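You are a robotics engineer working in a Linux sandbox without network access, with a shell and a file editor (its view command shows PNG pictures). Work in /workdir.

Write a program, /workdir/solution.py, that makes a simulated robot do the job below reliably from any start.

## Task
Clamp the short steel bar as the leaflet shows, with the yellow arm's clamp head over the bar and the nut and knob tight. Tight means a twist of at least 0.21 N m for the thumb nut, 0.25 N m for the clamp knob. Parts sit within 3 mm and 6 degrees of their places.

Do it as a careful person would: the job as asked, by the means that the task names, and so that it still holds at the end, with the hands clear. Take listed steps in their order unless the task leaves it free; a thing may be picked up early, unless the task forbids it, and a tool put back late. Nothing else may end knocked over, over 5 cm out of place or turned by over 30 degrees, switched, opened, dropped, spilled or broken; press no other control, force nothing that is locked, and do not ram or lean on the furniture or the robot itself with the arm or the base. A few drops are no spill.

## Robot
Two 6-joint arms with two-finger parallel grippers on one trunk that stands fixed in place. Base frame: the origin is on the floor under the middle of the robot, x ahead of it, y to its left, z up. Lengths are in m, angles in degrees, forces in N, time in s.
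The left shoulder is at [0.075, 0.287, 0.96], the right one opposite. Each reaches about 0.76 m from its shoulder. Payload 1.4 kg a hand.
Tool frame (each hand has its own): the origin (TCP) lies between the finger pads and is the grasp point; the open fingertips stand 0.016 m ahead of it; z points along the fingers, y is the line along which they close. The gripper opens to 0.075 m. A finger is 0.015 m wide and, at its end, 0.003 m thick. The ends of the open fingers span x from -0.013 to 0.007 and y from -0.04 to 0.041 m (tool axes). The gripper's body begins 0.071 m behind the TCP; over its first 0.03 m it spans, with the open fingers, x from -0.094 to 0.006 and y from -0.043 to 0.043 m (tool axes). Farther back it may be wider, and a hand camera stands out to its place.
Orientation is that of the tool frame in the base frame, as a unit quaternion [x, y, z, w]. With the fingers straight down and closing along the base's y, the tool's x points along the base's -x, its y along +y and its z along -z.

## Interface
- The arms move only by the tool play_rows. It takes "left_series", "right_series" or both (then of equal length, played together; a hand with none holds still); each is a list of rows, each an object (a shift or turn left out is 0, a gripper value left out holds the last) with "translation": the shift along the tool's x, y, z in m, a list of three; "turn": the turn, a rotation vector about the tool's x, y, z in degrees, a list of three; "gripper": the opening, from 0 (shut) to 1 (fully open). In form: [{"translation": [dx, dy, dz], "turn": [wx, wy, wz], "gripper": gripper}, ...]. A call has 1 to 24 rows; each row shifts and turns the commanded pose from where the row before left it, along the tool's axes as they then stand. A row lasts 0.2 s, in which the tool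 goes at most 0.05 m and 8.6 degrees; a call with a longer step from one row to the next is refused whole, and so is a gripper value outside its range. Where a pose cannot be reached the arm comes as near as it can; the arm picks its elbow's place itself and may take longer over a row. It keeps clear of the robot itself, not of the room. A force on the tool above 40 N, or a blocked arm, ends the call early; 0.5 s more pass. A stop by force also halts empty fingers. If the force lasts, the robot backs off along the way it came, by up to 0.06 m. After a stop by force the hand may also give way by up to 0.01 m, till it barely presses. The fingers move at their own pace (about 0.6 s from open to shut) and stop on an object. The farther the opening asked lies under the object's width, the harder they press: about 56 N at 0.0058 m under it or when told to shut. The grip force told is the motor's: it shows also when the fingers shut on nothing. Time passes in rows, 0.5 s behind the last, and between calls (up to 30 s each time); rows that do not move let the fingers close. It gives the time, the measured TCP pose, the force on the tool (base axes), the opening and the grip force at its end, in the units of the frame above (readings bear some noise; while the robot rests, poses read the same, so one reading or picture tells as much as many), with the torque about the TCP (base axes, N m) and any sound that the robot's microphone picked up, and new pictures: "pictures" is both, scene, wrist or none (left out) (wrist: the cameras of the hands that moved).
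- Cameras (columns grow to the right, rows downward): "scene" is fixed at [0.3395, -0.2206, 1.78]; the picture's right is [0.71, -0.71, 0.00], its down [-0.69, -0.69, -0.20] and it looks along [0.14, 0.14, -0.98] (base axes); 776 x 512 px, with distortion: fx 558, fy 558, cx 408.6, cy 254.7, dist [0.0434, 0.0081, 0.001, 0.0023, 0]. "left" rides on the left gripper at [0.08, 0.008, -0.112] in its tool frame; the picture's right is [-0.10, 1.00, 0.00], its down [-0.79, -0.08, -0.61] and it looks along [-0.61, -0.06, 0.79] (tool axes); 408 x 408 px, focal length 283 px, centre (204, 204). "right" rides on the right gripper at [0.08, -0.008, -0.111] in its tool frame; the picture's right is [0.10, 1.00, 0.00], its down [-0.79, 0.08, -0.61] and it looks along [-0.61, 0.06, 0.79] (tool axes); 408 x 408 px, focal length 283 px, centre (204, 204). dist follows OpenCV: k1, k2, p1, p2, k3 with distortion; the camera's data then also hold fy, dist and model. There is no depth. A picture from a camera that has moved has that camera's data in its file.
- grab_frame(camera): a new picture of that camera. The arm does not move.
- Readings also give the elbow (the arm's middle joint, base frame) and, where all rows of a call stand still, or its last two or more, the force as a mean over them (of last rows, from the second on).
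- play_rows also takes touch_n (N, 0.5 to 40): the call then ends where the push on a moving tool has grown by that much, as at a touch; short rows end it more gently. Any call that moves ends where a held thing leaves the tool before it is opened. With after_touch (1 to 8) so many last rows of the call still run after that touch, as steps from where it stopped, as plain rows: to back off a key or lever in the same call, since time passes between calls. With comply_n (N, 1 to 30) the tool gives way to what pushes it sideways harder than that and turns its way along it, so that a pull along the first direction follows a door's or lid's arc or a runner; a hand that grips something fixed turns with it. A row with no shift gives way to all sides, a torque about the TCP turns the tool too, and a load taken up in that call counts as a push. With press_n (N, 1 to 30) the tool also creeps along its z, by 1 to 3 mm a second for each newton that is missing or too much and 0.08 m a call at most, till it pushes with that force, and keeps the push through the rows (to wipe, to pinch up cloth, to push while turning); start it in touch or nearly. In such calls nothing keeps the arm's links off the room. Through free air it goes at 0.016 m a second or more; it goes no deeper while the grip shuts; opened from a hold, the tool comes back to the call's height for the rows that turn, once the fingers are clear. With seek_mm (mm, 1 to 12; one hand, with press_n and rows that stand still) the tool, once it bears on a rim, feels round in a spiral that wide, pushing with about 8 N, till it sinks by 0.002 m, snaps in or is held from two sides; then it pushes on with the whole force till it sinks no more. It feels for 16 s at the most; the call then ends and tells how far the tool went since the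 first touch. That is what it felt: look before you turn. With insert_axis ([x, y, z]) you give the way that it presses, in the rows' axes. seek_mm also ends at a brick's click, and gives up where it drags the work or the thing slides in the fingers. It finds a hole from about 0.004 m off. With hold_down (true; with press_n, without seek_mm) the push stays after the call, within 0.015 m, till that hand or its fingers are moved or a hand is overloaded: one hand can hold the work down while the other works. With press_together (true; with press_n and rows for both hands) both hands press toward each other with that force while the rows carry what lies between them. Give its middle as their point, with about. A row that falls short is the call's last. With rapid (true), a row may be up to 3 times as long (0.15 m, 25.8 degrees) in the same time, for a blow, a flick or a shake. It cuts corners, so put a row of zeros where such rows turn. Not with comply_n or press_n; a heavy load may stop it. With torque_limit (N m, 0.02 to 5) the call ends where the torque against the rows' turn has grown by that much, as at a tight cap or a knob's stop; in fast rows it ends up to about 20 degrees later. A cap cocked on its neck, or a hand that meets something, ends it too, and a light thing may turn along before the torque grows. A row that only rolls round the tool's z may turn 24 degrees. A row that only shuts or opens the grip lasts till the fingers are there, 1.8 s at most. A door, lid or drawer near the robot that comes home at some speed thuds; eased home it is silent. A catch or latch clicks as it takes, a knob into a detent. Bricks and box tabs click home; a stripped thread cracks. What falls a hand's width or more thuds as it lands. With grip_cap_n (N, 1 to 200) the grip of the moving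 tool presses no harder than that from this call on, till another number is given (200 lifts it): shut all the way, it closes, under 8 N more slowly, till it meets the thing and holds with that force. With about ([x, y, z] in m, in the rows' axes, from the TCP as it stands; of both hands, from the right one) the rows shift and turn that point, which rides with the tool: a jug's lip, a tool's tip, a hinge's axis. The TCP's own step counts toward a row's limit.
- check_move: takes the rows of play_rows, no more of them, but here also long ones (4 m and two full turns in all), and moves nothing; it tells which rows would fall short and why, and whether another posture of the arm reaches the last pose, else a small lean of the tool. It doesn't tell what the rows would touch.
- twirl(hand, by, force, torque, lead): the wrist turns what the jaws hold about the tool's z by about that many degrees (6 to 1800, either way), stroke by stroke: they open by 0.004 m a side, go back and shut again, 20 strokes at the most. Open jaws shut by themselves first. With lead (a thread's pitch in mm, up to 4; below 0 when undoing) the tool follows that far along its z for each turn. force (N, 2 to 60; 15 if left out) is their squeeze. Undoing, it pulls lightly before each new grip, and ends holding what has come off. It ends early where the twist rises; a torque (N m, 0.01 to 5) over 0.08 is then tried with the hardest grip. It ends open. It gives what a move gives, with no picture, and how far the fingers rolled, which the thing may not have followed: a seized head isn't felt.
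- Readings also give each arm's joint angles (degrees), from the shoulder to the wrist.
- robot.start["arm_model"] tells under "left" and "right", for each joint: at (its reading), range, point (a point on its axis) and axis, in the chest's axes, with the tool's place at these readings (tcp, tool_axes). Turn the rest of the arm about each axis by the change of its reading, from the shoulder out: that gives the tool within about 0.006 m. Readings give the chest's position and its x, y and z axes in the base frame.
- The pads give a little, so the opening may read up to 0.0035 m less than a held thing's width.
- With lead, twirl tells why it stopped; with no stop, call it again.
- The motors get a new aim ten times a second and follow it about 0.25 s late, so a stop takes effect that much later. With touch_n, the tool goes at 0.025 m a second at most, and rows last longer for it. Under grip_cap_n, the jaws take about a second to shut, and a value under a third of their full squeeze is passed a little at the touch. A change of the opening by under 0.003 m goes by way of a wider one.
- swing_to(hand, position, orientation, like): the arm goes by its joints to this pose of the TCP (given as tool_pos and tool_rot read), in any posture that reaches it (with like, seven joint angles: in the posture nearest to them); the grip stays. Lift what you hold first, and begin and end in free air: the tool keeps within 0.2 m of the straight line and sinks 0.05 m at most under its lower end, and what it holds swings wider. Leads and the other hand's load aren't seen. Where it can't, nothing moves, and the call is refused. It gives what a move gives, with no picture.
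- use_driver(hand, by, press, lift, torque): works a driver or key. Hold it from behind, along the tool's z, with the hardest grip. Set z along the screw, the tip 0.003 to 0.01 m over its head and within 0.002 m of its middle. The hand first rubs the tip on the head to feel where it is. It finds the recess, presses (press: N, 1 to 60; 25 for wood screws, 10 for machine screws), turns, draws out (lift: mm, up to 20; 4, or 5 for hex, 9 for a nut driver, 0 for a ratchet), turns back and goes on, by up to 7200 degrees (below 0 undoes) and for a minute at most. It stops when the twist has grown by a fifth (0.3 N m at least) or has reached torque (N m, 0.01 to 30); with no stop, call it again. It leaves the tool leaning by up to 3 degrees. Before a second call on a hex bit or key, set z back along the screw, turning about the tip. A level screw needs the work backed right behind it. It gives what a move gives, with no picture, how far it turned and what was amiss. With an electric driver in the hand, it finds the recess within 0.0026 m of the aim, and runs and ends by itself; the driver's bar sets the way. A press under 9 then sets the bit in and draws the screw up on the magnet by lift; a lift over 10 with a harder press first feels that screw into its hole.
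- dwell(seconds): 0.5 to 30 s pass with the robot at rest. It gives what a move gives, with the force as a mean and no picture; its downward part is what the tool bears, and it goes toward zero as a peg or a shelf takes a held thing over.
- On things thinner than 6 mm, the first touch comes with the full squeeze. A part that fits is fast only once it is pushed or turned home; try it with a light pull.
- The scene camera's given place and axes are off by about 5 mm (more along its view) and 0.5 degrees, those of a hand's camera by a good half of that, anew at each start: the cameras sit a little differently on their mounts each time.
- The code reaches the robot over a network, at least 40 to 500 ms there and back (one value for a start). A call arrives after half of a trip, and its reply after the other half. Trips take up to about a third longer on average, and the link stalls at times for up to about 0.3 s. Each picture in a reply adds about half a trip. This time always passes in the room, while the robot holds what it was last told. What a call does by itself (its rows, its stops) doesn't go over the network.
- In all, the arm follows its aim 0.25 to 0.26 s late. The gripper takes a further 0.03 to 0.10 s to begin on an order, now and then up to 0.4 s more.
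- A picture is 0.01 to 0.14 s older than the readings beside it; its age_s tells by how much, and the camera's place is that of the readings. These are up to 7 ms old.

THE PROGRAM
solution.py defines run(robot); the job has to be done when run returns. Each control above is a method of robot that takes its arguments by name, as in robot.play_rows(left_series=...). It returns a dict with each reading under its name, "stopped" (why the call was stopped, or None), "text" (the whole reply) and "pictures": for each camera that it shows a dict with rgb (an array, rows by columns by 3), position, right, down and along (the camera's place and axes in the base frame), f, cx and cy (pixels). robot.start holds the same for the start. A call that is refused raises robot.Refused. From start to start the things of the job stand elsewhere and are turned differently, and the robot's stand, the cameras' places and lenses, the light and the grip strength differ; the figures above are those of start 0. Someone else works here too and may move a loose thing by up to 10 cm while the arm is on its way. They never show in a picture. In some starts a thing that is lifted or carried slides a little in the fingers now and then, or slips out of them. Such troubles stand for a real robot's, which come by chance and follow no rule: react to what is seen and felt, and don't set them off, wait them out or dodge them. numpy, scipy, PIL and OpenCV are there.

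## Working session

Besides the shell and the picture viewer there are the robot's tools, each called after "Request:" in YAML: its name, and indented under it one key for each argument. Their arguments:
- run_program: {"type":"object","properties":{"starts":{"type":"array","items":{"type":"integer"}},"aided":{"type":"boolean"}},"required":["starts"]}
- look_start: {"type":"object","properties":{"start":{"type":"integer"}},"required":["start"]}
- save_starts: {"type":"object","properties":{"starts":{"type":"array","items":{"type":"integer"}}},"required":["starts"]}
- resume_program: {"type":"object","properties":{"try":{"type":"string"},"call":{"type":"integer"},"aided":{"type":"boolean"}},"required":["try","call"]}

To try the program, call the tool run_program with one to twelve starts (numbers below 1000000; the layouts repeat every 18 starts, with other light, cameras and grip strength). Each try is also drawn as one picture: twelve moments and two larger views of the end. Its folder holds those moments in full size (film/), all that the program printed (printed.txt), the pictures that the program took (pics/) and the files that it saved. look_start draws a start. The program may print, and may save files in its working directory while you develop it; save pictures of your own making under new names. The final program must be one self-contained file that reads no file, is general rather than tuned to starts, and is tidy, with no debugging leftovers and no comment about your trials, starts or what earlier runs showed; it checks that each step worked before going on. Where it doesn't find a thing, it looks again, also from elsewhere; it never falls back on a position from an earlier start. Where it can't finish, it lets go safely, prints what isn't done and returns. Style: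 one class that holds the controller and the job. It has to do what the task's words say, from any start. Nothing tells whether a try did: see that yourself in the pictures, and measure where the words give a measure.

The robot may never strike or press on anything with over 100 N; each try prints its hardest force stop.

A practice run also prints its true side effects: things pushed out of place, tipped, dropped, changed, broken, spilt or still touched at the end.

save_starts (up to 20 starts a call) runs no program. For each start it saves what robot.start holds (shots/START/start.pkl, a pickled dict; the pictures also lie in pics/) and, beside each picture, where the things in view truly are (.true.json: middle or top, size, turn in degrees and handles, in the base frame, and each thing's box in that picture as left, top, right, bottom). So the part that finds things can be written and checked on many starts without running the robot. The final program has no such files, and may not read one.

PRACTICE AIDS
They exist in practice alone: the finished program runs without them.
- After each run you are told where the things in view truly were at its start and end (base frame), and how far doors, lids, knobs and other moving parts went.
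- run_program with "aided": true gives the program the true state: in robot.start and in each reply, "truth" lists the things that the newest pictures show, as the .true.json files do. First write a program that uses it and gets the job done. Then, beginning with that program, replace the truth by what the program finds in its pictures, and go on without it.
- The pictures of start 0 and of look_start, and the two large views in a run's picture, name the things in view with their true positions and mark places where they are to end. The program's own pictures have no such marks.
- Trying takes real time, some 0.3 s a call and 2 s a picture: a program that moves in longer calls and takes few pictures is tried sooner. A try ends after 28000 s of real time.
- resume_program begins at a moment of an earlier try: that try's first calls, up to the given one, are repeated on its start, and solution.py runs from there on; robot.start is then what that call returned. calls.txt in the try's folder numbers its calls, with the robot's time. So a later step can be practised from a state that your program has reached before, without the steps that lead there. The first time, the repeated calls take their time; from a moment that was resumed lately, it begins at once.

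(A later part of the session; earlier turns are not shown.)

```bash
cd /workdir && sed -n 1,400p src/e_job.py
```

```text
# ---------------------------------------------------------------- the controller and the job

BENCH_HEIGHT = 740
HOLDER_SEATS = {"index pin": 2, "ram": 0}
HOVER = 45
FIRST_STROKE = 80
# Where to try a close fit next: along the line of sight, which is the least certain, and across it.
HOPS = [(0, 0), (-1.4, 0), (1.4, 0), (0, 1), (0, -1), (-2.8, 0), (2.8, 0), (-1.4, -1), (1.4, 1), (-4.2, 0), (4.2, 0)]
TIGHT = 0.58  # N m as the wrist reads it, the friction of its own joints included
# What an arm's readings may be off by: joint zeros, sag, backlash, its base, its camera's mount, and the rest.
ARM_DOUBT = [[1.6] * 6, [0, 0.25, 0.25, 0.25, 0.15, 0], [0.06] + [0.04] * 5, [0.4] * 3 + [3] * 3,
             [0.25] * 3 + [2, 2, 3.2], [0.15] * 3 + [0.7] * 3]
BACKLASH = np.array([-0.14, -0.04, 0, -0.03, -0.07, -0.03])
EXACT = spread(0.02, 0.05)


class Trouble(Exception):
    """A step that did not work out."""


class Dropped(Trouble):
    """A part has left the fingers."""


class Stuck(Trouble):
    """A part that is still in the fingers does not go where it belongs."""


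class BarClamp:
    def __init__(self, robot):
        self.robot = robot
        self.fixture = shift(z=BENCH_HEIGHT)
        self.errors = np.zeros((13, 6))
        self.doubt = np.diag(np.ravel([[0.1, 0.1, 10, 60, 60, 15]] + 2 * ARM_DOUBT) ** 2 + 1e-8)
        self.hands = [self.new_hand("left", 1, 1), self.new_hand("right", -1, 7)]
        self.take(robot.start)
        self.frame = []
        self.carriage = None
        self.station = PARKED
        kinds = part_kinds()
        self.parts = [Record(name=name, kind=kinds[name], pose=None, last=None, seated=False, astray=False, phantoms=[])
                      for name in ["vee block", *kinds]]

    def new_hand(self, name, side, row):
        start = self.robot.start
        points = 1000 * (np.array(start["arm_model"][name]["point"]) + start["chest position"])
        shoulder, tool = shift(*points[0, :2], points[1, 2]), self.told_tool(start, name)
        angles = angles_for(inv(shoulder) @ tool)
        return Record(name=name, side=side, row=row, shoulder=shoulder, angles=angles, aim=angles, lash=np.zeros(6),
                      mount=inv(tool) @ view_of(start["pictures"][name]).told, view=None, held=None, parked=False,
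                      placed=False, shunned=[], push=np.zeros(6))

    def part(self, name):
        return next(p for p in self.parts if p.name == name)

    def other(self, hand):
        return self.hands[hand is self.hands[0]]

    # ------------------------------------------------------------ where the hands truly are

    @staticmethod
    def told_tool(reply, name):
        return pose(Rotation.from_quat(reply[name + "_tool_rot"]).as_matrix(), 1000 * np.array(reply[name + "_tool_pos"]))

    def take(self, reply):
        """Takes in a reply; what was learnt of an arm's passing error fades as the arm moves."""
        self.reply = reply
        for hand in self.hands:
            picture = reply["pictures"].get(hand.name)
            hand.view = picture and view_of(picture)
            tool = hand.view.told @ inv(hand.mount) if picture else self.told_tool(reply, hand.name)
            angles = angles_for(inv(hand.shoulder) @ tool)
            moved, hand.angles = angles - hand.angles, angles
            hand.lash = np.clip(hand.lash + moved / 0.15, -1, 1)
            hand.opening = 1000 * reply[hand.name + "_width"]
            keep, passing = np.exp(-norm(moved) / 30 - 0.03 * (norm(moved) > 0.2)), 6 * (hand.row + 5) + np.arange(6)
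            self.errors[hand.row + 5] *= keep
            self.doubt[passing] *= keep
            self.doubt[:, passing] *= keep
            self.doubt[passing, passing] += (1 - keep ** 2) * np.square(ARM_DOUBT[5])
        return reply

    def base(self):
        return inv(twisted(self.fixture, self.errors[0]))

    def shoulder(self, hand):
        return self.base() @ twisted(hand.shoulder, self.errors[hand.row + 3])

    def misreading(self, hand, angles):
        zeros, sag, lash = self.errors[hand.row:hand.row + 3]
        return zeros + sag * leverage(frames(angles), 2 * Z) + (lash + BACKLASH) * hand.lash

    def tool(self, hand, angles=None):
        """The true pose of a hand's tool in the fixture's frame."""
        angles = hand.angles if angles is None else angles
        return twisted(self.shoulder(hand) @ frames(angles + self.misreading(hand, angles))[-1], self.errors[hand.row + 5])

    def mount(self, hand):
        return twisted(hand.mount, self.errors[hand.row + 4])

    def camera(self, hand):
        return self.tool(hand) @ self.mount(hand)

    def angles(self, hand, tool):
        """The readings at which the tool truly has this pose."""
        true = angles_for(inv(self.shoulder(hand)) @ twisted(tool, -self.errors[hand.row + 5]))
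        return np.clip(true - self.misreading(hand, true), *RANGES.T)

    def sensitivity(self, hand, where):
        """How a body's pose, as the hand's camera sees it, changes with each of the errors."""
        back, chain, H = inv(where), frames(hand.angles), np.zeros((13, 6, 6))
        shoulder, tool, camera = (-adjoint(back @ T) for T in (self.shoulder(hand), self.tool(hand), self.camera(hand)))
        joints = tool @ jacobian(chain)
        H[0] = adjoint(back)
        H[hand.row:hand.row + 6] = joints, joints * leverage(chain, 2 * Z), joints * hand.lash, shoulder, camera, tool
        return np.hstack(H)

    def learn(self, hand, found, where, leeway=EXACT):
        """A Kalman step from a fitted body that is known to stand at `where`, give or take `leeway`."""
        before, hand.placed = self.errors.copy(), True
        for _ in range(2):
            H = self.sensitivity(hand, where)
            gain = self.doubt @ H.T @ found.info @ inv(np.eye(6) + (H @ self.doubt @ H.T + leeway) @ found.info)
            miss = twist_between(inv(self.camera(hand)) @ where, found.pose) + H @ (self.errors - before).ravel()
            self.errors = before + (gain @ miss).reshape(before.shape)
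        self.doubt = self.doubt - gain @ H @ self.doubt
        self.doubt = (self.doubt + self.doubt.T) / 2

    # ------------------------------------------------------------ seeing

    def bodies(self, but=None):
        """All that stands on the bench, as (solids, pose) pairs."""
        every = [(self.frame, np.eye(4))] + [(p.kind.solids, p.pose) for p in self.parts if p.pose is not None]
        every += [(CARRIAGE, self.carriage)] if self.carriage is not None else []
        return [(solids, T) for solids, T in every if but is None or solids is not but[0] or T is not but[1]]

    def own_bodies(self, hand, load=True):
        """The hand and its load, in its camera's axes."""
        own = [(finger_solids(hand.opening, "hand", 0.8) + PALM, inv(self.mount(hand)))]
        return own + ([(hand.held.part.kind.solids, hand.held.seen)] if hand.held and load else [])

    def surroundings(self, hand, but=None, load=True):
        back, bodies = inv(self.camera(hand)), self.bodies(but) + [(TRUNK, self.base())]
        return [(solids, back @ T) for solids, T in bodies] + self.own_bodies(hand, load)

    def view(self, hand):
        if hand.view is None:
            self.take({**self.reply, "pictures": self.robot.grab_frame(camera=hand.name)["pictures"]})
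        return hand.view

    def masks(self, hand):
        view = self.view(hand)
        if not hasattr(view, "masks"):
            hidden = silhouette(view, self.own_bodies(hand), 3)
            view.masks = {name: mask & ~hidden for name, mask in colour_masks(view).items()} | {"any": ~hidden}
        return view.masks

    def sight(self, hand, solids, where, leeway, search=0, instead=None):
        """Fits a body that stands near `where` to the hand's picture."""
        view, H, camera = self.view(hand), self.sensitivity(hand, where), self.camera(hand)
        others = self.surroundings(hand, instead or (solids, where))
        return fit(view, solids, inv(camera) @ where, H @ self.doubt @ H.T + leeway, others, camera[2, :3], search)

    def sight_fingers(self, hand):
        """Learns how the camera sits on its mount from where the fingers show."""
        rows = 6 * (hand.row + 4) + np.arange(6)
        mount = self.mount(hand)
        H = -adjoint(mount) @ np.eye(self.errors.size)[rows]
        doubt = H @ self.doubt @ H.T + spread(0.2, 0.7)
        shield = [([box((-100, 14), (-90, 90), (-105, -52), "hand", 200)], inv(mount))]
        found = fit(self.view(hand), finger_solids(hand.opening, "finger"), inv(mount), doubt, shield,
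                    self.camera(hand)[2, :3], 3)
        if found and found.share > 0.15:
            gain = self.doubt @ H.T @ found.info @ inv(np.eye(6) + doubt @ found.info)
            self.errors += (gain @ twist_between(inv(mount), found.pose)).reshape(-1, 6)
            self.doubt = self.doubt - gain @ H @ self.doubt

    def sight_fixture(self, hand):
        """Puts the hand's place right by the fixture, if enough of that is in view."""
        where = np.eye(4)
        for search in (0, 5):
            view, H, camera = self.view(hand), self.sensitivity(hand, where), self.camera(hand)
            found = fit(view, self.frame, inv(camera), H @ self.doubt @ H.T + spread(0.1, 0.5),
                        self.surroundings(hand)[1:], camera[2, :3], search)
            if found is None or found.edge.weight.sum() < 50:
                return False
            if found.share > (0.33 if search else 0.45) and found.matched > 30:
                self.learn(hand, found, where)
                return True
        return False

    def find_fixture(self):
        solids = FIXTURE + carriage_solids(PARKED)
        for hand in self.hands:
            self.sight_fingers(hand)
        turns = [(hand, None) for hand in self.hands] + [(hand, swing * hand.side) for swing in (-30, 5, -55, 35)
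                                                         for hand in self.hands]
        for hand, swing in turns:
            if swing is not None:
                self.travel(hand, self.tool(hand, np.array([swing, 5, 62, 93, 0, 0])), opening=75)
            view, camera = self.view(hand), self.camera(hand)
            score, guess = guess_fixture(view, self.masks(hand), camera)
            found = score > 12 and fit(view, solids, inv(camera) @ guess, spread(3, (10, 10, 14), shift(-60, 60, 70)),
                                       self.own_bodies(hand), camera[2, :3], 6)
            if found and found.share > 0.42 and found.matched > 120:
                where = camera @ found.pose
                self.fixture = self.fixture @ pose(Z * heading(where[:3, 0]), (*where[:2, 3], 0))
                self.frame = solids
                return self.learn(hand, found, np.eye(4))
        raise Trouble("the fixture was not found")

    def loosely(self, part, where):
        """Whether a part may lie askew, as one that has fallen among the plate's ribs and screws."""
        return part.astray and self.floor(carry(where, part.kind.middle)) > 0

    def leeway(self, part, where, turn, move):
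        """How far a part that lies on a level face may be off."""
        spin = 0.01 if part.kind.round and abs(where[2, 2]) > 0.9 else turn
        tilt, rise = (7, 2.5) if self.loosely(part, where) else (0.3, 0.3)
        return spread((tilt, tilt, spin), (move, move, rise), pose(where[:3, :3].T, part.kind.middle))

    def levelled(self, hand, part, where, found):
        """The pose `where`, slid and turned on its level to where a fit has found the part."""
        seen, middle = self.camera(hand) @ found.pose, part.kind.middle
        result = pose(Z * heading((seen @ inv(where))[:3, 0])) @ where
        result[:2, 3] += (carry(seen, middle) - carry(result, middle))[:2]
        return seen if self.loosely(part, where) else result

    def coverage(self, hand, part, seen):
        """Which pixels a part should fill, and the share of them that show its colour."""
        view, masks = self.view(hand), self.masks(hand)
        rows, columns = np.nonzero(silhouette(view, [(part.kind.coloured, seen)]))
        pick = slice(None, None, 1 + len(rows) // 300)
        rays = rays_through(view, np.c_[columns, rows][pick])
        clear = cast([(part.kind.solids, seen)], rays)[0] < cast(self.surroundings(hand, (part.kind.solids, part.pose)), rays)[0]
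        clear &= masks["any"][rows, columns][pick]
        return Record(rows=rows, columns=columns, clear=clear.mean() if len(rows) else 0,
                      share=masks[part.kind.colour][rows, columns][pick][clear].mean() if clear.any() else 0)

    def try_pose(self, hand, part, where, turn, move, search):
        """Fits a part near a pose; gives the fit if both its edges and its colour agree."""
        found = self.sight(hand, part.kind.solids, where, self.leeway(part, where, turn, move), search,
                           (part.kind.solids, part.pose))
        if found is None or found.share < 0.28 * part.kind.contrast or found.matched < 5:
            return None
        found.cover, found.where = self.coverage(hand, part, found.pose), self.levelled(hand, part, where, found)
        found.evidence = max(found.merit, 1) * found.share * found.cover.share
        return found if found.cover.share > (0.1 if part.name == "ram" else 0.55) and found.cover.clear > 0.25 else None

    def accept(self, hand, part, found):
        self.learn(hand, found, found.where, self.leeway(part, found.where, 20, 20))
        part.pose = self.levelled(hand, part, found.where, found)

    def track(self, hand, part, move=4):
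        """Looks whether a part is still where it was, and puts its place right."""
        found = self.try_pose(hand, part, part.pose, 4, move, 3)
        if found:
            self.accept(hand, part, found)
        return bool(found)

    @staticmethod
    def lose(part, where):
        part.pose, part.last = None, where[:3, 3] * (1, 1, 0)

    def over_holder(self, point):
        holder = self.part("holder")
        return holder.pose is not None and room(np.array([[*point[:2], 5]]), [(holder.kind.solids, holder.pose)])[0] < 0

    def floor(self, point):
        """The height of the level face under a point."""
        if self.part("end stop").seated and abs(point[0]) < 14 and -126 < point[1] < -62:
            return STOP_TOP
        if self.over_holder(point):
            return HOLDER_TOP
        return PLATE_TOP if -190 < point[0] < 90 and abs(point[1]) < 135 else 0

    def seats(self, part):
        """The hollows and raised faces that a steel part is likely to be in or on, each with how far off it may be."""
        holder, seats = self.part("holder").pose, []
        if part.name in HOLDER_SEATS and holder is not None:
            for x in (-30, 30):
                seat = holder @ shift(x, 0, HOLDER_SEATS[part.name])
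                if not any(p is not part and p.pose is not None and norm(p.pose[:2, 3] - seat[:2, 3]) < 10 for p in self.parts):
                    seats += [(seat, 1.5)] + [(holder @ shift(x, 0, HOLDER_TOP), 5)] * part.astray
        if part.name == "steel bar" and part.astray:
            seats += [(shift(0, y, VEES), 5) for y in (0, 18)]
        return seats

    @staticmethod
    def on_bench(part, point):
        """Whether a point is on this job's bench, away from what looks like the part: paper, floor, other jobs' parts."""
        x, y, colour = *point[:2], part.kind.colour
        left = -720 if part.astray and colour not in ("dark", "brass") else -560
        front, back = (-170, 155) if colour == "steel" else (-190, 300)
        return (left < x < 460 and front < y < (140 if -190 < x < 90 else back)
                and all(norm((point - phantom)[:2]) > 20 for phantom in part.phantoms))

    def patches(self, hand, part):
        """The patches of a part's colour and size on the bench, as (mask, place) pairs, and the pixels that count."""
        view, masks, camera, kind = self.view(hand), self.masks(hand), self.camera(hand), part.kind
        known = self.surroundings(hand, (kind.solids, part.pose))
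        seen = masks["any"] & ~silhouette(view, [([s for s in solids if s.colour in (kind.colour, "red", "yellow")], T)
                                                 for solids, T in known], 2)
        mask = masks[kind.colour] & seen
        if kind.colour == "steel":
            mask &= masks["bright"] | ~silhouette(view, known[:1], 4)
        mask = cv2.morphologyEx(mask.astype(np.uint8), cv2.MORPH_OPEN, np.ones((3, 3)))
        _, labels, stats, centres = cv2.connectedComponentsWithStats(mask)
        sides, patches = np.sort(kind.size), []
        for label in 1 + np.argsort(-stats[1:, 4])[:12]:
            for level in (0, PLATE_TOP, HOLDER_TOP, STOP_TOP) if part.astray else (0,):
                point = on_level(view, camera, centres[label:label + 1], level + sides[0] / 2)[0]
                area = stats[label, 4] * (carry(inv(camera), point)[2] / view.f) ** 2
                if (0.3 * sides[0] * sides[1] < area < 2.2 * sides[1] * sides[2]
                        and self.floor(point) == level and self.on_bench(part, point)):
                    patches.append((labels == label, point))
        return patches, seen

    def spot(self, hand, part):
        """Searches the hand's picture for a part, in its seats and by patches of its colour; gives the fits, best first."""
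        fits = [self.try_pose(hand, part, seat, 1, move, 3 * (move > 2)) for seat, move in self.seats(part)]
        if part.astray or part.name not in HOLDER_SEATS:
            patches, seen = self.patches(hand, part)
            guesses = [guess for patch, point in patches for guess in self.guesses(hand, part, patch, seen, point)]
            for overlap, where in sorted(guesses, key=lambda g: -g[0])[:12 if part.astray else 3]:
                if part.astray and part.kind.colour == "steel" and overlap > 0.15:
                    fits.append(self.try_pose(hand, part, where, 8, 10, 3))
                elif overlap > 0.4:
                    found = self.try_pose(hand, part, where, 12, 4, 0)
                    if found and found.share / part.kind.contrast + found.cover.share + overlap > 1.7:
                        found.evidence *= overlap
                        fits.append(found)
        least = 0.02 * part.kind.size.max() * part.astray
        return sorted((f for f in fits if f and f.evidence > least), key=lambda f: -f.evidence)

    def guesses(self, hand, part, patch, seen, point):
        """The likeliest ways for a part to lie near a point, each with how well it then covers a patch of the picture."""
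        view, camera, kind = self.view(hand), self.camera(hand), part.kind
        centre, guesses = np.argwhere(patch).mean(0)[::-1], []
        rests = [shift(z=CRADLE)] * (part.name == "steel bar" and self.floor(point) == 0) + kind.rests
        for rest in rests if part.astray else rests[:1]:
            poses, overlaps = list(restings(kind, [rest], np.r_[point[:2], self.floor(point)], 15)), []
            for where in poses:
                shape = silhouette(view, [(kind.coloured, inv(camera) @ where)]) & seen
                if shape.any():
                    moments = cv2.moments(shape.view(np.uint8))
                    ends = np.array([centre, (moments["m10"] / moments["m00"], moments["m01"] / moments["m00"])])
                    where[:3, 3] += np.subtract(*on_level(view, camera, ends, point[2]))
                    shape = silhouette(view, [(kind.coloured, inv(camera) @ where)]) & seen
                overlaps.append((shape & patch).sum() / (shape | patch).sum())
            peaks = overlaps >= np.maximum(np.roll(overlaps, 1), np.roll(overlaps, -1))
            guesses += [(overlaps[i], poses[i]) for i in np.flatnonzero(peaks)]
        return guesses

    def scan(self, hand):
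        """Looks over the whole picture: the fixture, loose parts that have been moved, and those still missing."""
        if not self.sight_fixture(hand) and not hand.placed:
            return
        for part in self.parts:
            if part.pose is not None and not part.seated:
                cover = self.coverage(hand, part, inv(self.camera(hand)) @ part.pose)
                if (cover.clear > 0.6 and len(cover.rows) > 150 and cover.share < 0.35 and part.name != "ram"
                        and not self.track(hand, part, 8)):
                    self.lose(part, part.pose)
        held = [h.held.part for h in self.hands if h.held]
        for part in sorted(self.parts, key=lambda p: p.name != "holder"):
            fits = part.pose is None and not any(part is p for p in held) and self.spot(hand, part)
            if fits:
                self.accept(hand, part, fits[0])

    def look_at(self, point, distance, hands=None, skip=0, scan=True, bearing=None):
        """Brings a camera to where it sees a point, clear of the fingers, and scans the picture; gives that hand.

        It looks from above, or slantwise along a bearing."""
        ray, options = pose(Y * -18)[:3, 2], []
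        for hand in hands or self.hands:
            slants = lattice(heading(point - self.shoulder(hand)[:3, 3]) + np.arange(-60, 61, 20), range(-20, 60, 10))
            tools = np.array([pose(Z * yaw, point) @ pose(Y * (180 - lean)) @ pose(at=-distance * ray - hand.mount[:3, 3])
                              for yaw, lean in slants])
            costs = self.costs(hand, tools, 75, point, margin=25) + 0.5 * hand.parked
            if bearing is not None:
                costs += (wrapped(slants - (bearing, 30)) ** 2).sum(1) / 15 ** 2
            options += [(cost, hand, tool) for cost, tool in zip(costs, tools) if cost < np.inf]
        if options:
            _, hand, tool = sorted(options, key=lambda o: o[0])[min(skip, len(options) - 1)]
            self.travel(hand, tool, opening=75)
            self.scan(hand) if scan else self.sight_fixture(hand)
            return hand

    def identify(self, part):
        """Looks at a part that has fallen from three sides, and settles which way up it lies, or that it was none."""
        middle, views = carry(part.pose, part.kind.middle), []
        for turn in (-60, 0, 60):
            hand = self.look_at(middle, 200, scan=False, bearing=heading(middle - self.base()[:3, 3]) + turn)
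            fits = filter(None, self.spot(hand, part) or [self.try_pose(hand, part, part.pose, 4, 5, 3)]) if hand else []
            views.append([f for f in fits if norm(carry(f.where, part.kind.middle) - middle) < 40])

        def votes(found):
            alike = [[f for f in fits if np.einsum("ij,nij->n", f.where[:3, :3], (found.where @ part.kind.turns)[:, :3, :3]).max() > 2.6]
                     for fits in views]
```

```bash
cd /workdir && sed -n 400,780p src/e_job.py
```

```text
                     for fits in views]
            return sum(same[0].evidence ** 3 / fits[0].evidence ** 2 for same, fits in zip(alike, views) if same), found.evidence

        if any(f.evidence > (part.kind.size.max() / 50) ** 2 for f in sum(views, [])):
            part.pose, part.last = max(sum(views, []), key=votes).where, None
        else:
            part.pose = None
            part.phantoms.append(middle)

    def search(self, part):
        """Looks round the bench till a part is found, first where it was seen last."""
        places = [np.array([x, y, 0]) for y in (0, -110, 120) for x in (-310, 200, -60)]
        if part.last is not None:
            places = [part.last] + sorted(places, key=lambda p: norm(p - part.last))
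        for distance, skip in ((300, 0), (340, 3), (250, 8)):
            for place in places + [np.array([x, 0, 0]) for x in (-520, 360)] * part.astray:
                if part.pose is None:
                    self.look_at(place, distance, skip=skip)
                if part.pose is not None and part.astray and part.last is not None:
                    self.identify(part)
                if part.pose is not None:
                    return
            part.astray, part.phantoms = True, []
        raise Trouble(f"the {part.name} was not found")

    # ------------------------------------------------------------ planning

    def obstacles(self, hand, but=None):
        other = self.other(hand)
        return [(BENCH, np.eye(4))] + self.bodies(but) + [(TRUNK, self.base())] + [(HAND, self.tool(other))] * other.parked

    def gaps(self, hand, tools, opening, but=None, load=None):
        """For each tool pose, how much room the hand and its load have."""
        balls = hand_balls(opening)
        if load is not None:
            balls = np.vstack([balls, np.c_[load, np.zeros(len(load))]])
        points = carry(tools, balls[:, :3])
        gaps = room(points, self.obstacles(hand, but)) - balls[:, 3]
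        if but is not None:
            gaps = np.minimum(gaps, np.where(balls[:, 3] > 20, room(points, [but]) - balls[:, 3], 60))
        behind = (145 + 0.5 * points[..., 2] - points[..., 1]) * 0.9 - balls[:, 3]
        behind = np.where((points[..., 2] < 300) & (np.abs(points[..., 0] + 120) < 360), behind, 60)
        return gaps.min(1), behind.min(1)

    def costs(self, hand, tools, opening, target, but=None, rises=(0,), margin=0):
        """How awkward each tool pose is for work on a target; infinite where it is out of reach or has no room."""
        costs = 4 * (1 + tools[:, 2, 2]) + 3 * tools[:, 2, 1] ** 2
        for rise in rises:
            angles = angles_for(inv(self.shoulder(hand)) @ shift(z=rise) @ tools) - self.errors[hand.row]
            slack = np.minimum(angles - RANGES[:, 0] - (0, 0, 14, 0, 0, 0), RANGES[:, 1] - angles)
            strain = (np.exp(-np.maximum(slack, 0) / (5, 5, 16, 4, 10, 10)) * (2, 2, 4, 1, 2, 1.5)).sum(1)
            costs += np.where(slack.min(1) > 0, (strain + 0.3 * (angles[:, 5] / 90) ** 2) / len(rises), np.inf)
            able = np.flatnonzero(costs < np.inf)
            if len(able):
                gaps, behind = self.gaps(hand, shift(z=rise) @ tools[able], opening, but)
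                costs[able] += np.where(gaps > margin / 2 - 0.5, np.exp(-(gaps - margin) / 2.5) * 1.5, np.inf)
                costs[able] += np.where(behind > 4 * margin - 120, np.maximum(15 + margin - behind, 0) / 10, np.inf)
                body = off_body(hand.shoulder @ frames(angles[able])[-1])
                costs[able] += np.where(body > 12, 6 * np.exp((10 - body) / 5), np.inf)
                sight = np.linspace(target, carry(shift(z=rise) @ tools[able], hand.mount[None, :3, 3])[:, 0], 8)
                costs[able] += 4 * (room(sight, [(TRUNK, self.base())]).min(0) < 12)
        for shunned in hand.shunned:
            apart = (tools - shunned)[:, :3] / (0.5, 0.5, 0.5, 40)
            costs += 6 * np.exp(-(apart ** 2).sum((1, 2)))
        return costs

    def grasps(self, hand, part, where, slack, rises=(0, HOVER)):
        """The cost of each way of holding a part that lies at `where`, for each of the part's turns."""
        kind, tools = part.kind, where @ part.kind.tools
        widths, costs = np.array([[g.width] for g in kind.grips]), np.full(tools.shape[:2], np.inf)
        for width in np.unique(widths):
            level = (widths == width) & (tools[..., 2, 2] < -0.2) & (np.abs(tools[..., 2, 1]) < 0.3)
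            costs[level] = self.costs(hand, tools[level], min(width + slack, 75), carry(where, kind.middle),
                                      (kind.solids, part.pose), rises)
        return costs

    @staticmethod
    def swept(costs, sweep):
        """The mean of costs over a clockwise stroke from each turn on."""
        return np.mean([np.roll(costs, k, 1) for k in range(1 + sweep // 10)], 0)

    def fits_at(self, part, where, margin):
        """Whether a part would lie clear of all else there."""
        others = self.bodies((part.kind.solids, part.pose))
        return room(carry(shift(z=margin + 1) @ where, part.kind.corners), others).min() > margin

    def plan(self, part, goal, sweep, slack):
        """The next move of a part: straight to its goal, or to a place where a better grip can be taken; or None."""
        kind = part.kind
        here = np.array([self.grasps(hand, part, part.pose, slack) for hand in self.hands])
        there = 1.5 * np.array([self.swept(self.grasps(hand, part, goal, 10), sweep) for hand in self.hands])
        onward, toll = there.min(2), 25 if kind.colour in ("steel", "cherry") and not part.astray else 3
        if here.min() < np.inf and (here.min(2) + onward).min() > onward.min() + toll + 2:
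            perches = self.perches(part, toll)
            for _ in range(3):
                for perch in perches:
                    perch.later = (perch.taking.min(2) + onward).min()
                onward = np.min([onward] + [perch.leaving.min(0) + perch.later for perch in perches], 0)
        costs = here.min(2) + onward
        best = np.unravel_index(costs.argmin(), costs.shape)
        if costs[best] == np.inf:
            return None
        move = Record(cost=costs[best], hand=self.hands[best[0]], grip=kind.grips[best[1]], slack=slack,
                      turn=kind.turns[here[best].argmin()], direct=there[best].min() <= onward[best])
        if move.direct:
            move.target = move.rest = goal @ kind.turns[there[best].argmin()]
        else:
            perch = min(perches, key=lambda p: p.leaving.min(0)[best] + p.later)
            like = perch.likes[perch.leaving[:, best[0], best[1]].argmin(), best[1]]
            move.rest = perch.where @ kind.turns[perch.taking[best[0], like].argmin()]
            tilted = move.rest @ kind.grips[like].tool @ inv(move.grip.tool)
            move.target = shift(z=np.subtract(*(carry(T, kind.corners)[:, 2].min() for T in (move.rest, tilted)))) @ tilted
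        return move

    def perches(self, part, toll):
        """Free places to set a part down on its way, with what it costs to take it there and to leave it there.

        It may be let go a little askew, by a hand that leans like one of its neighbouring grips."""
        kind, perches = part.kind, []
        index, skews = np.arange(len(kind.grips)), np.arange(-3, 4)[:, None]
        likes = index - index % len(LEANS) + (index + skews) % len(LEANS)
        for x, y in STAGING:
            for where in restings(kind, kind.rests if part.astray else kind.rests[:1], np.array([x, y, self.floor((x, y))]), 30):
                if self.fits_at(part, where, 12):
                    taking = np.array([self.grasps(hand, part, where, 22) for hand in self.hands])
                    corners = carry(where, kind.corners) - (0, 0, self.floor((x, y)))
                    height = corners[:, 2].max() / np.ptp(corners[corners[:, 2] < 1], axis=0).max()
                    leaving = 0.5 * taking.min(2)[:, likes].swapaxes(0, 1) + (0.2 * height * skews ** 2)[..., None]
                    perches.append(Record(where=where, taking=taking, likes=likes, leaving=leaving + toll + 0.3 * height ** 2))
        return perches

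    # ------------------------------------------------------------ moving

    def play(self, hand, path, opening=None, picture=False, **options):
        """Sends the arm's aim through a list of joint angles, one to a row."""
        poses = frames([hand.aim, *path])[-1]
        rows = [row for A, B in zip(poses, poses[1:]) for row in rows_between(A, B)] + [{}] * picture
        if opening is not None:
            rows[0]["gripper"] = float(np.clip(opening / 75, 0, 1))
        hand.aim, hand.parked = path[-1], False
        for i in range(0, len(rows), 24):
            self.take(self.robot.play_rows(**{hand.name + "_series": rows[i:i + 24]}, **options,
                                           pictures="wrist" if picture and i + 24 >= len(rows) else "none"))
            if self.reply["stopped"] or "out of reach" in self.reply["text"]:
                self.anchor(hand)
                self.check_grip(hand)
                return False
        return True

    def check_grip(self, hand, seen=True):
        held = hand.held
        if held and (not seen or abs(hand.opening - held.grip.width + 1.5) > 4):
            self.lose(held.part, self.load(hand))
            hand.held, held.part.astray = None, True
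            self.jaws(hand, 75)
            raise Dropped(f"the {held.part.name} slipped out of the fingers")

    def anchor(self, hand):
        """Sets the arm's aim to where the arm is, after a call that has left the aim unknown."""
        T = hand.shoulder @ frames(hand.angles)[-1]
        hand.aim = hand.angles
        with suppress(self.robot.Refused):
            self.take(self.robot.swing_to(hand=hand.name, position=(T[:3, 3] / 1000).tolist(),
                                          orientation=Rotation.from_matrix(T[:3, :3]).as_quat().tolist()))

    def lead(self, hand, angles, force=0 * Z, torque=0 * Z):
        """The aim at which the soft arm, in this posture, carries its load and pushes with a force and a torque."""
        weight, back = hand.held.part.kind.weight if hand.held else 0, self.shoulder(hand)[:3, :3].T
        return angles + SOFTNESS * leverage(frames(angles), back @ (force + weight * Z), back @ torque)

    def glide(self, hand, stops, pace, force=0 * Z, **options):
        """Moves through joint angles at so many mm a row at the most, easing in and out."""
        path = [hand.angles]
        for stop in stops:
            path += list(np.linspace(path[-1], stop, 2 + int(np.abs(stop - path[-1]).max() / 3))[1:])
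        poses = frames(path)[-1]
        steps = np.array([twist_between(A, B) for A, B in zip(poses, poses[1:])])
        way = np.r_[0, np.cumsum(np.maximum(norm(steps[:, 3:], axis=1) / pace, norm(steps[:, :3], axis=1) / 7.5) + 1e-9)]
        count = int(way[-1] + 2) if way[-1] > 1 else 1
        speeds = np.minimum(1, np.minimum(np.arange(count) + 1, count - np.arange(count)) / 2)
        marks = np.r_[0, np.cumsum(speeds) / speeds.sum() * way[-1]]
        path = np.array([np.interp(marks, way, joint) for joint in np.array(path).T]).T
        drag, aims = np.zeros(6), []
        for before, angles in zip(path, path[1:]):
            drag = np.clip(drag + 3 * (angles - before) * FRICTION, -0.85 * FRICTION, 0.85 * FRICTION)
            aims.append(self.lead(hand, angles, force) + drag)
        hand.push = np.zeros(6)
        return self.play(hand, aims, **options)

    def line(self, hand, start, end):
        """Joint angles along a straight way of the tool."""
        twist = twist_between(start, end)
        count = 1 + int(max(norm(twist[3:]) / 20, norm(twist[:3]) / 5))
        return [self.angles(hand, twisted(start, twist * (i + 1) / count)) for i in range(count)]

    def slide(self, hand, tool, pace=12, **options):
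        return self.glide(hand, self.line(hand, self.tool(hand), tool), pace, **options)

    def route(self, hand, tool, opening, least):
        """Joint angles to a pose, no higher than what is in the way asks for; a load may also go round in front of it."""
        start, shoulder = self.tool(hand), self.shoulder(hand)
        load = carry(self.mount(hand) @ hand.held.seen, hand.held.part.kind.corners) if hand.held else None
        heights = np.arange(max(least, min(start[2, 3], tool[2, 3], 280)), 381, 12)
        ends = [np.abs(heights - T[2, 3]).argmin() for T in (start, tool)]
        first, last = (np.array([self.angles(hand, shift(z=h - T[2, 3]) @ T) for h in heights]) for T in (start, tool))
        count = 3 + int(np.abs(last - first).max() / 2.5)
        direct = frames(np.linspace(first, last, count).reshape(-1, 6))[-1]
        bow = np.sin(np.linspace(0, np.pi, count)).repeat(len(heights))[:, None, None] * (inv(shoulder) @ (shift(y=-1) - shift()))
        ways = []
        for aside in (0, 50, 100, 150) if hand.held else (0,):
            angles = np.clip(angles_for(direct + aside * bow), *RANGES.T)
            tools = shoulder @ frames(angles + self.errors[hand.row])[-1]
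            gaps = np.min([*self.gaps(hand, tools, opening, load=load), off_body(hand.shoulder @ frames(angles)[-1])], 0)
            costs = tools[:, 2, 3] + 4 * np.maximum(24 - gaps, 0) ** 2 + aside / 10
            costs += 5 * np.maximum(-100 - tools[:, 1, 3], 0) * bool(hand.held)
            cost, levels = cheapest_way(costs.reshape(count, -1), *ends)
            ways.append((cost, levels, angles.reshape(count, -1, 6)[np.arange(count), levels]))
        _, levels, across = min(ways, key=lambda way: way[0])
        up, down = (self.line(hand, T, shift(z=heights[k] - T[2, 3]) @ T) for T, k in ((start, levels[0]), (tool, levels[-1])))
        return [*up, *across, *down[::-1], self.angles(hand, tool)]

    def travel(self, hand, tool, opening=None, parking=False):
        """Takes a hand over all that is in the way to a pose, slowly if it has a load; the other hand makes way first."""
        other = self.other(hand)
        if not other.parked and not parking:
            self.park(other)
        least = 0 if hand.held else 90 if self.frame else 280
        stops = self.route(hand, tool, max(hand.opening, opening or 0), least)
        return self.glide(hand, stops, 15 if hand.held else 42, opening=opening, picture=not parking)

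    def park(self, hand):
        self.travel(hand, self.tool(hand, np.array([25 * hand.side, -5, 85, 93, 0, 0])), parking=True)
        hand.parked = True

    def coax(self, hand, tool, force=0 * Z, **options):
        """One step toward a pose: a faint tremor, and more push for each joint that has stayed stuck."""
        before, target = hand.angles, self.angles(hand, tool)
        miss = target - before
        aim = self.lead(hand, target, force) + np.clip(0.5 * miss, -0.6 * FRICTION, 0.6 * FRICTION) + hand.push
        went = self.play(hand, [aim + 0.4 * FRICTION, aim - 0.3 * FRICTION, aim], **options)
        left = target - hand.angles
        stuck = np.abs(left - miss) < 0.3 * np.abs(miss)
        hand.push = np.clip(hand.push + 0.35 * left + stuck * 0.3 * FRICTION * np.tanh(left / 0.3),
                            -2 * FRICTION, 2 * FRICTION)
        return went

    def settle(self, hand, tool, level=0.7, upright=1.5, tries=8):
        """Coaxes the sticky joints to a pose, to within so many mm on the level and upright."""
        for attempt in range(tries + 1):
            now = self.tool(hand)
            off = now[:3, 3] - tool[:3, 3]
            if norm(off[:2]) < level and abs(off[2]) < upright and norm(twist_between(now, tool)[:3]) < 1.2:
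                return True
            if attempt == tries or not self.coax(hand, tool):
                return False

    def jaws(self, hand, opening, squeeze=200):
        self.take(self.robot.play_rows(**{hand.name + "_series": [{"gripper": float(np.clip(opening / 75, 0, 1))}]},
                                       pictures="none", grip_cap_n=squeeze))

    # ------------------------------------------------------------ picking

    def sight_load(self, hand):
        """Finds how the held part lies in the fingers."""
        self.check_grip(hand)
        held, view = hand.held, self.view(hand)
        pads, others = inv(self.mount(hand) @ held.taken) @ pose(at=PAD), self.surroundings(hand, load=False)
        same, slid = (fit(view, held.part.kind.solids, held.taken, spread(turn, move, pads), others,
                          self.camera(hand)[2, :3], search)
                      for turn, move, search in (((0.5, 0.8, 0.5), 0.8, 0), ((1, 7, 1), (4, 0.5, 4), 5)))
        if same and slid and slid.merit > 1.25 * same.merit + 3 and slid.share > same.share:
            held.seen = held.taken = slid.pose
        elif same:
            held.seen = same.pose

    def approach(self, hand, part, hold, opening):
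        """Brings the tool by sight to a pose in a loose part's frame; False if the part has moved or the way is barred."""
        planned = part.pose @ hold
        hand.shunned.append(planned)
        arrived = self.travel(hand, shift(z=HOVER) @ planned, opening)
        self.scan(hand)
        if not arrived:
            return False
        for height in (HOVER, 14, 0):
            if height < HOVER:
                self.slide(hand, shift(z=height + 3) @ part.pose @ hold)
                self.settle(hand, shift(z=height) @ part.pose @ hold, 2.5 if height else 1.2, 3 if height else 1.5)
                self.sight_fixture(hand)
            if (part.pose is not None and not self.track(hand, part, 6 if height == HOVER else 2)
                    and self.coverage(hand, part, inv(self.camera(hand)) @ part.pose).clear > 0.4):
                self.lose(part, part.pose)
            blocked = height < HOVER and part.pose is not None and (self.tool(hand) - part.pose @ hold)[2, 3] > height + 8
            if blocked or part.pose is None or norm(twist_between(part.pose @ hold, planned) / np.repeat((15, 20), 3)) > 1:
                self.slide(hand, shift(z=HOVER - height) @ self.tool(hand))
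                return False
        self.settle(hand, part.pose @ hold, 1.5, 1.5, tries=4)
        return True

    def pick(self, part, move):
        """Takes a part up as planned; False if that does not work out."""
        hand, pads = move.hand, pose(at=PAD)
        if not self.approach(hand, part, move.turn @ move.grip.tool, min(move.grip.width + move.slack, 75)):
            return False
        self.jaws(hand, 0)
        home = part.pose @ move.turn
        miss = twist_between(self.tool(hand) @ pads, home @ move.grip.tool @ pads) * (0, 1, 0, 1, 0, 1)
        taken = inv(self.mount(hand)) @ twisted(pads, miss) @ inv(move.grip.tool @ pads)
        hand.held, part.pose = Record(part=part, grip=move.grip, home=home, taken=taken, seen=taken), None
        return self.lift(hand)

    def lift(self, hand):
        """Raises the held part; lets go of it if something holds it down."""
        angles, start = hand.angles, self.tool(hand)
        self.slide(hand, shift(z=HOVER) @ start, picture=True)
        self.sight_load(hand)
        if (self.tool(hand) - start)[2, 3] > HOVER / 3:
            return True
        self.play(hand, [angles] * 2)
        self.release(hand)
        return False

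    def rake_plan(self, part):
        """The hand, its pose behind the part and the way that suit best for drawing a part out of a bad place."""
        kind, own = part.kind, (part.kind.solids, part.pose)
        corners, middle = carry(part.pose, kind.corners), carry(part.pose, kind.middle)
        shapes = lattice(range(-30, 31, 6), range(11, 66, 3), range(-105, 106, 15))
        slants = np.array([pose(Z * yaw) @ pose(Y * (180 - lean)) @ pose(Z * roll) @ shift(z=-15) for yaw, lean, roll in shapes])
        options = []
        for angle in range(0, 360, 10):
            back = pose(Z * angle)[:3, 0]
            spot = middle + back * (((corners - middle) @ back).max() + 10)
            tools = pose(Z * angle, (*spot[:2], corners[:, 2].max() + 3)) @ slants
            ways = list(takewhile(lambda way: self.fits_at(part, shift(*way) @ part.pose, 0.5), -np.outer((0, 30, 65), back)))
            for hand in self.hands if len(ways) > 1 else []:
                costs = np.zeros(len(tools))
                for way in ways:
                    able = costs < np.inf
                    costs[able] = np.maximum(costs[able], self.costs(hand, shift(*way) @ tools[able], 0, middle, own, (-5, 18, HOVER), 4))
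                    if way.any() and costs.min() < np.inf:
                        later = min(self.grasps(taker, part, shift(*way) @ part.pose, 22).min() for taker in self.hands)
                        afar = min(norm((middle + way - self.shoulder(taker)[:3, 3])[:2]) for taker in self.hands)
                        total = costs + np.abs(shapes[:, 0]) / 15 + min(later, 20 + afar / 8)
                        options.append(Record(cost=total.min(), hand=hand, way=way, tool=tools[total.argmin()]))
        if min((o.cost for o in options), default=np.inf) == np.inf:
            raise Trouble(f"no hand can take the {part.name} to its place")
        return min(options, key=lambda o: o.cost)

    def rake(self, part):
        """Hooks the shut fingers over a part's far edge and draws it along the bench."""
        plan = self.rake_plan(part)
        hand = plan.hand
        if self.approach(hand, part, inv(part.pose) @ plan.tool, 0):
            hooked = shift(z=-9) @ self.tool(hand)
            self.slide(hand, hooked, 2, force=-1.5 * Z)
            self.slide(hand, shift(*plan.way) @ hooked, 5, force=-1 * Z)
            self.slide(hand, shift(z=HOVER) @ self.tool(hand))
            self.lose(part, shift(*plan.way) @ part.pose)
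            part.astray = True

    # ------------------------------------------------------------ placing

    def load(self, hand):
        """Where the held part is."""
        return self.camera(hand) @ hand.held.seen

    def holding(self, hand, where):
        """The tool's pose that has the held part at `where`."""
        return where @ inv(self.mount(hand) @ hand.held.seen)

    def observe(self, hand):
        self.sight_fixture(hand)
        self.sight_load(hand)

    def poise(self, hand, where, level=0.6):
        """Brings the held part to a pose in free air near by, by sight."""
        off = (where - self.load(hand))[:3, 3]
        if norm(off) > 3:
            self.slide(hand, self.holding(hand, shift(z=1.5) @ where), 6)
        self.settle(hand, self.holding(hand, where), 1.5, 2)
        self.observe(hand)
        self.settle(hand, self.holding(hand, where), level, 1.5)
```

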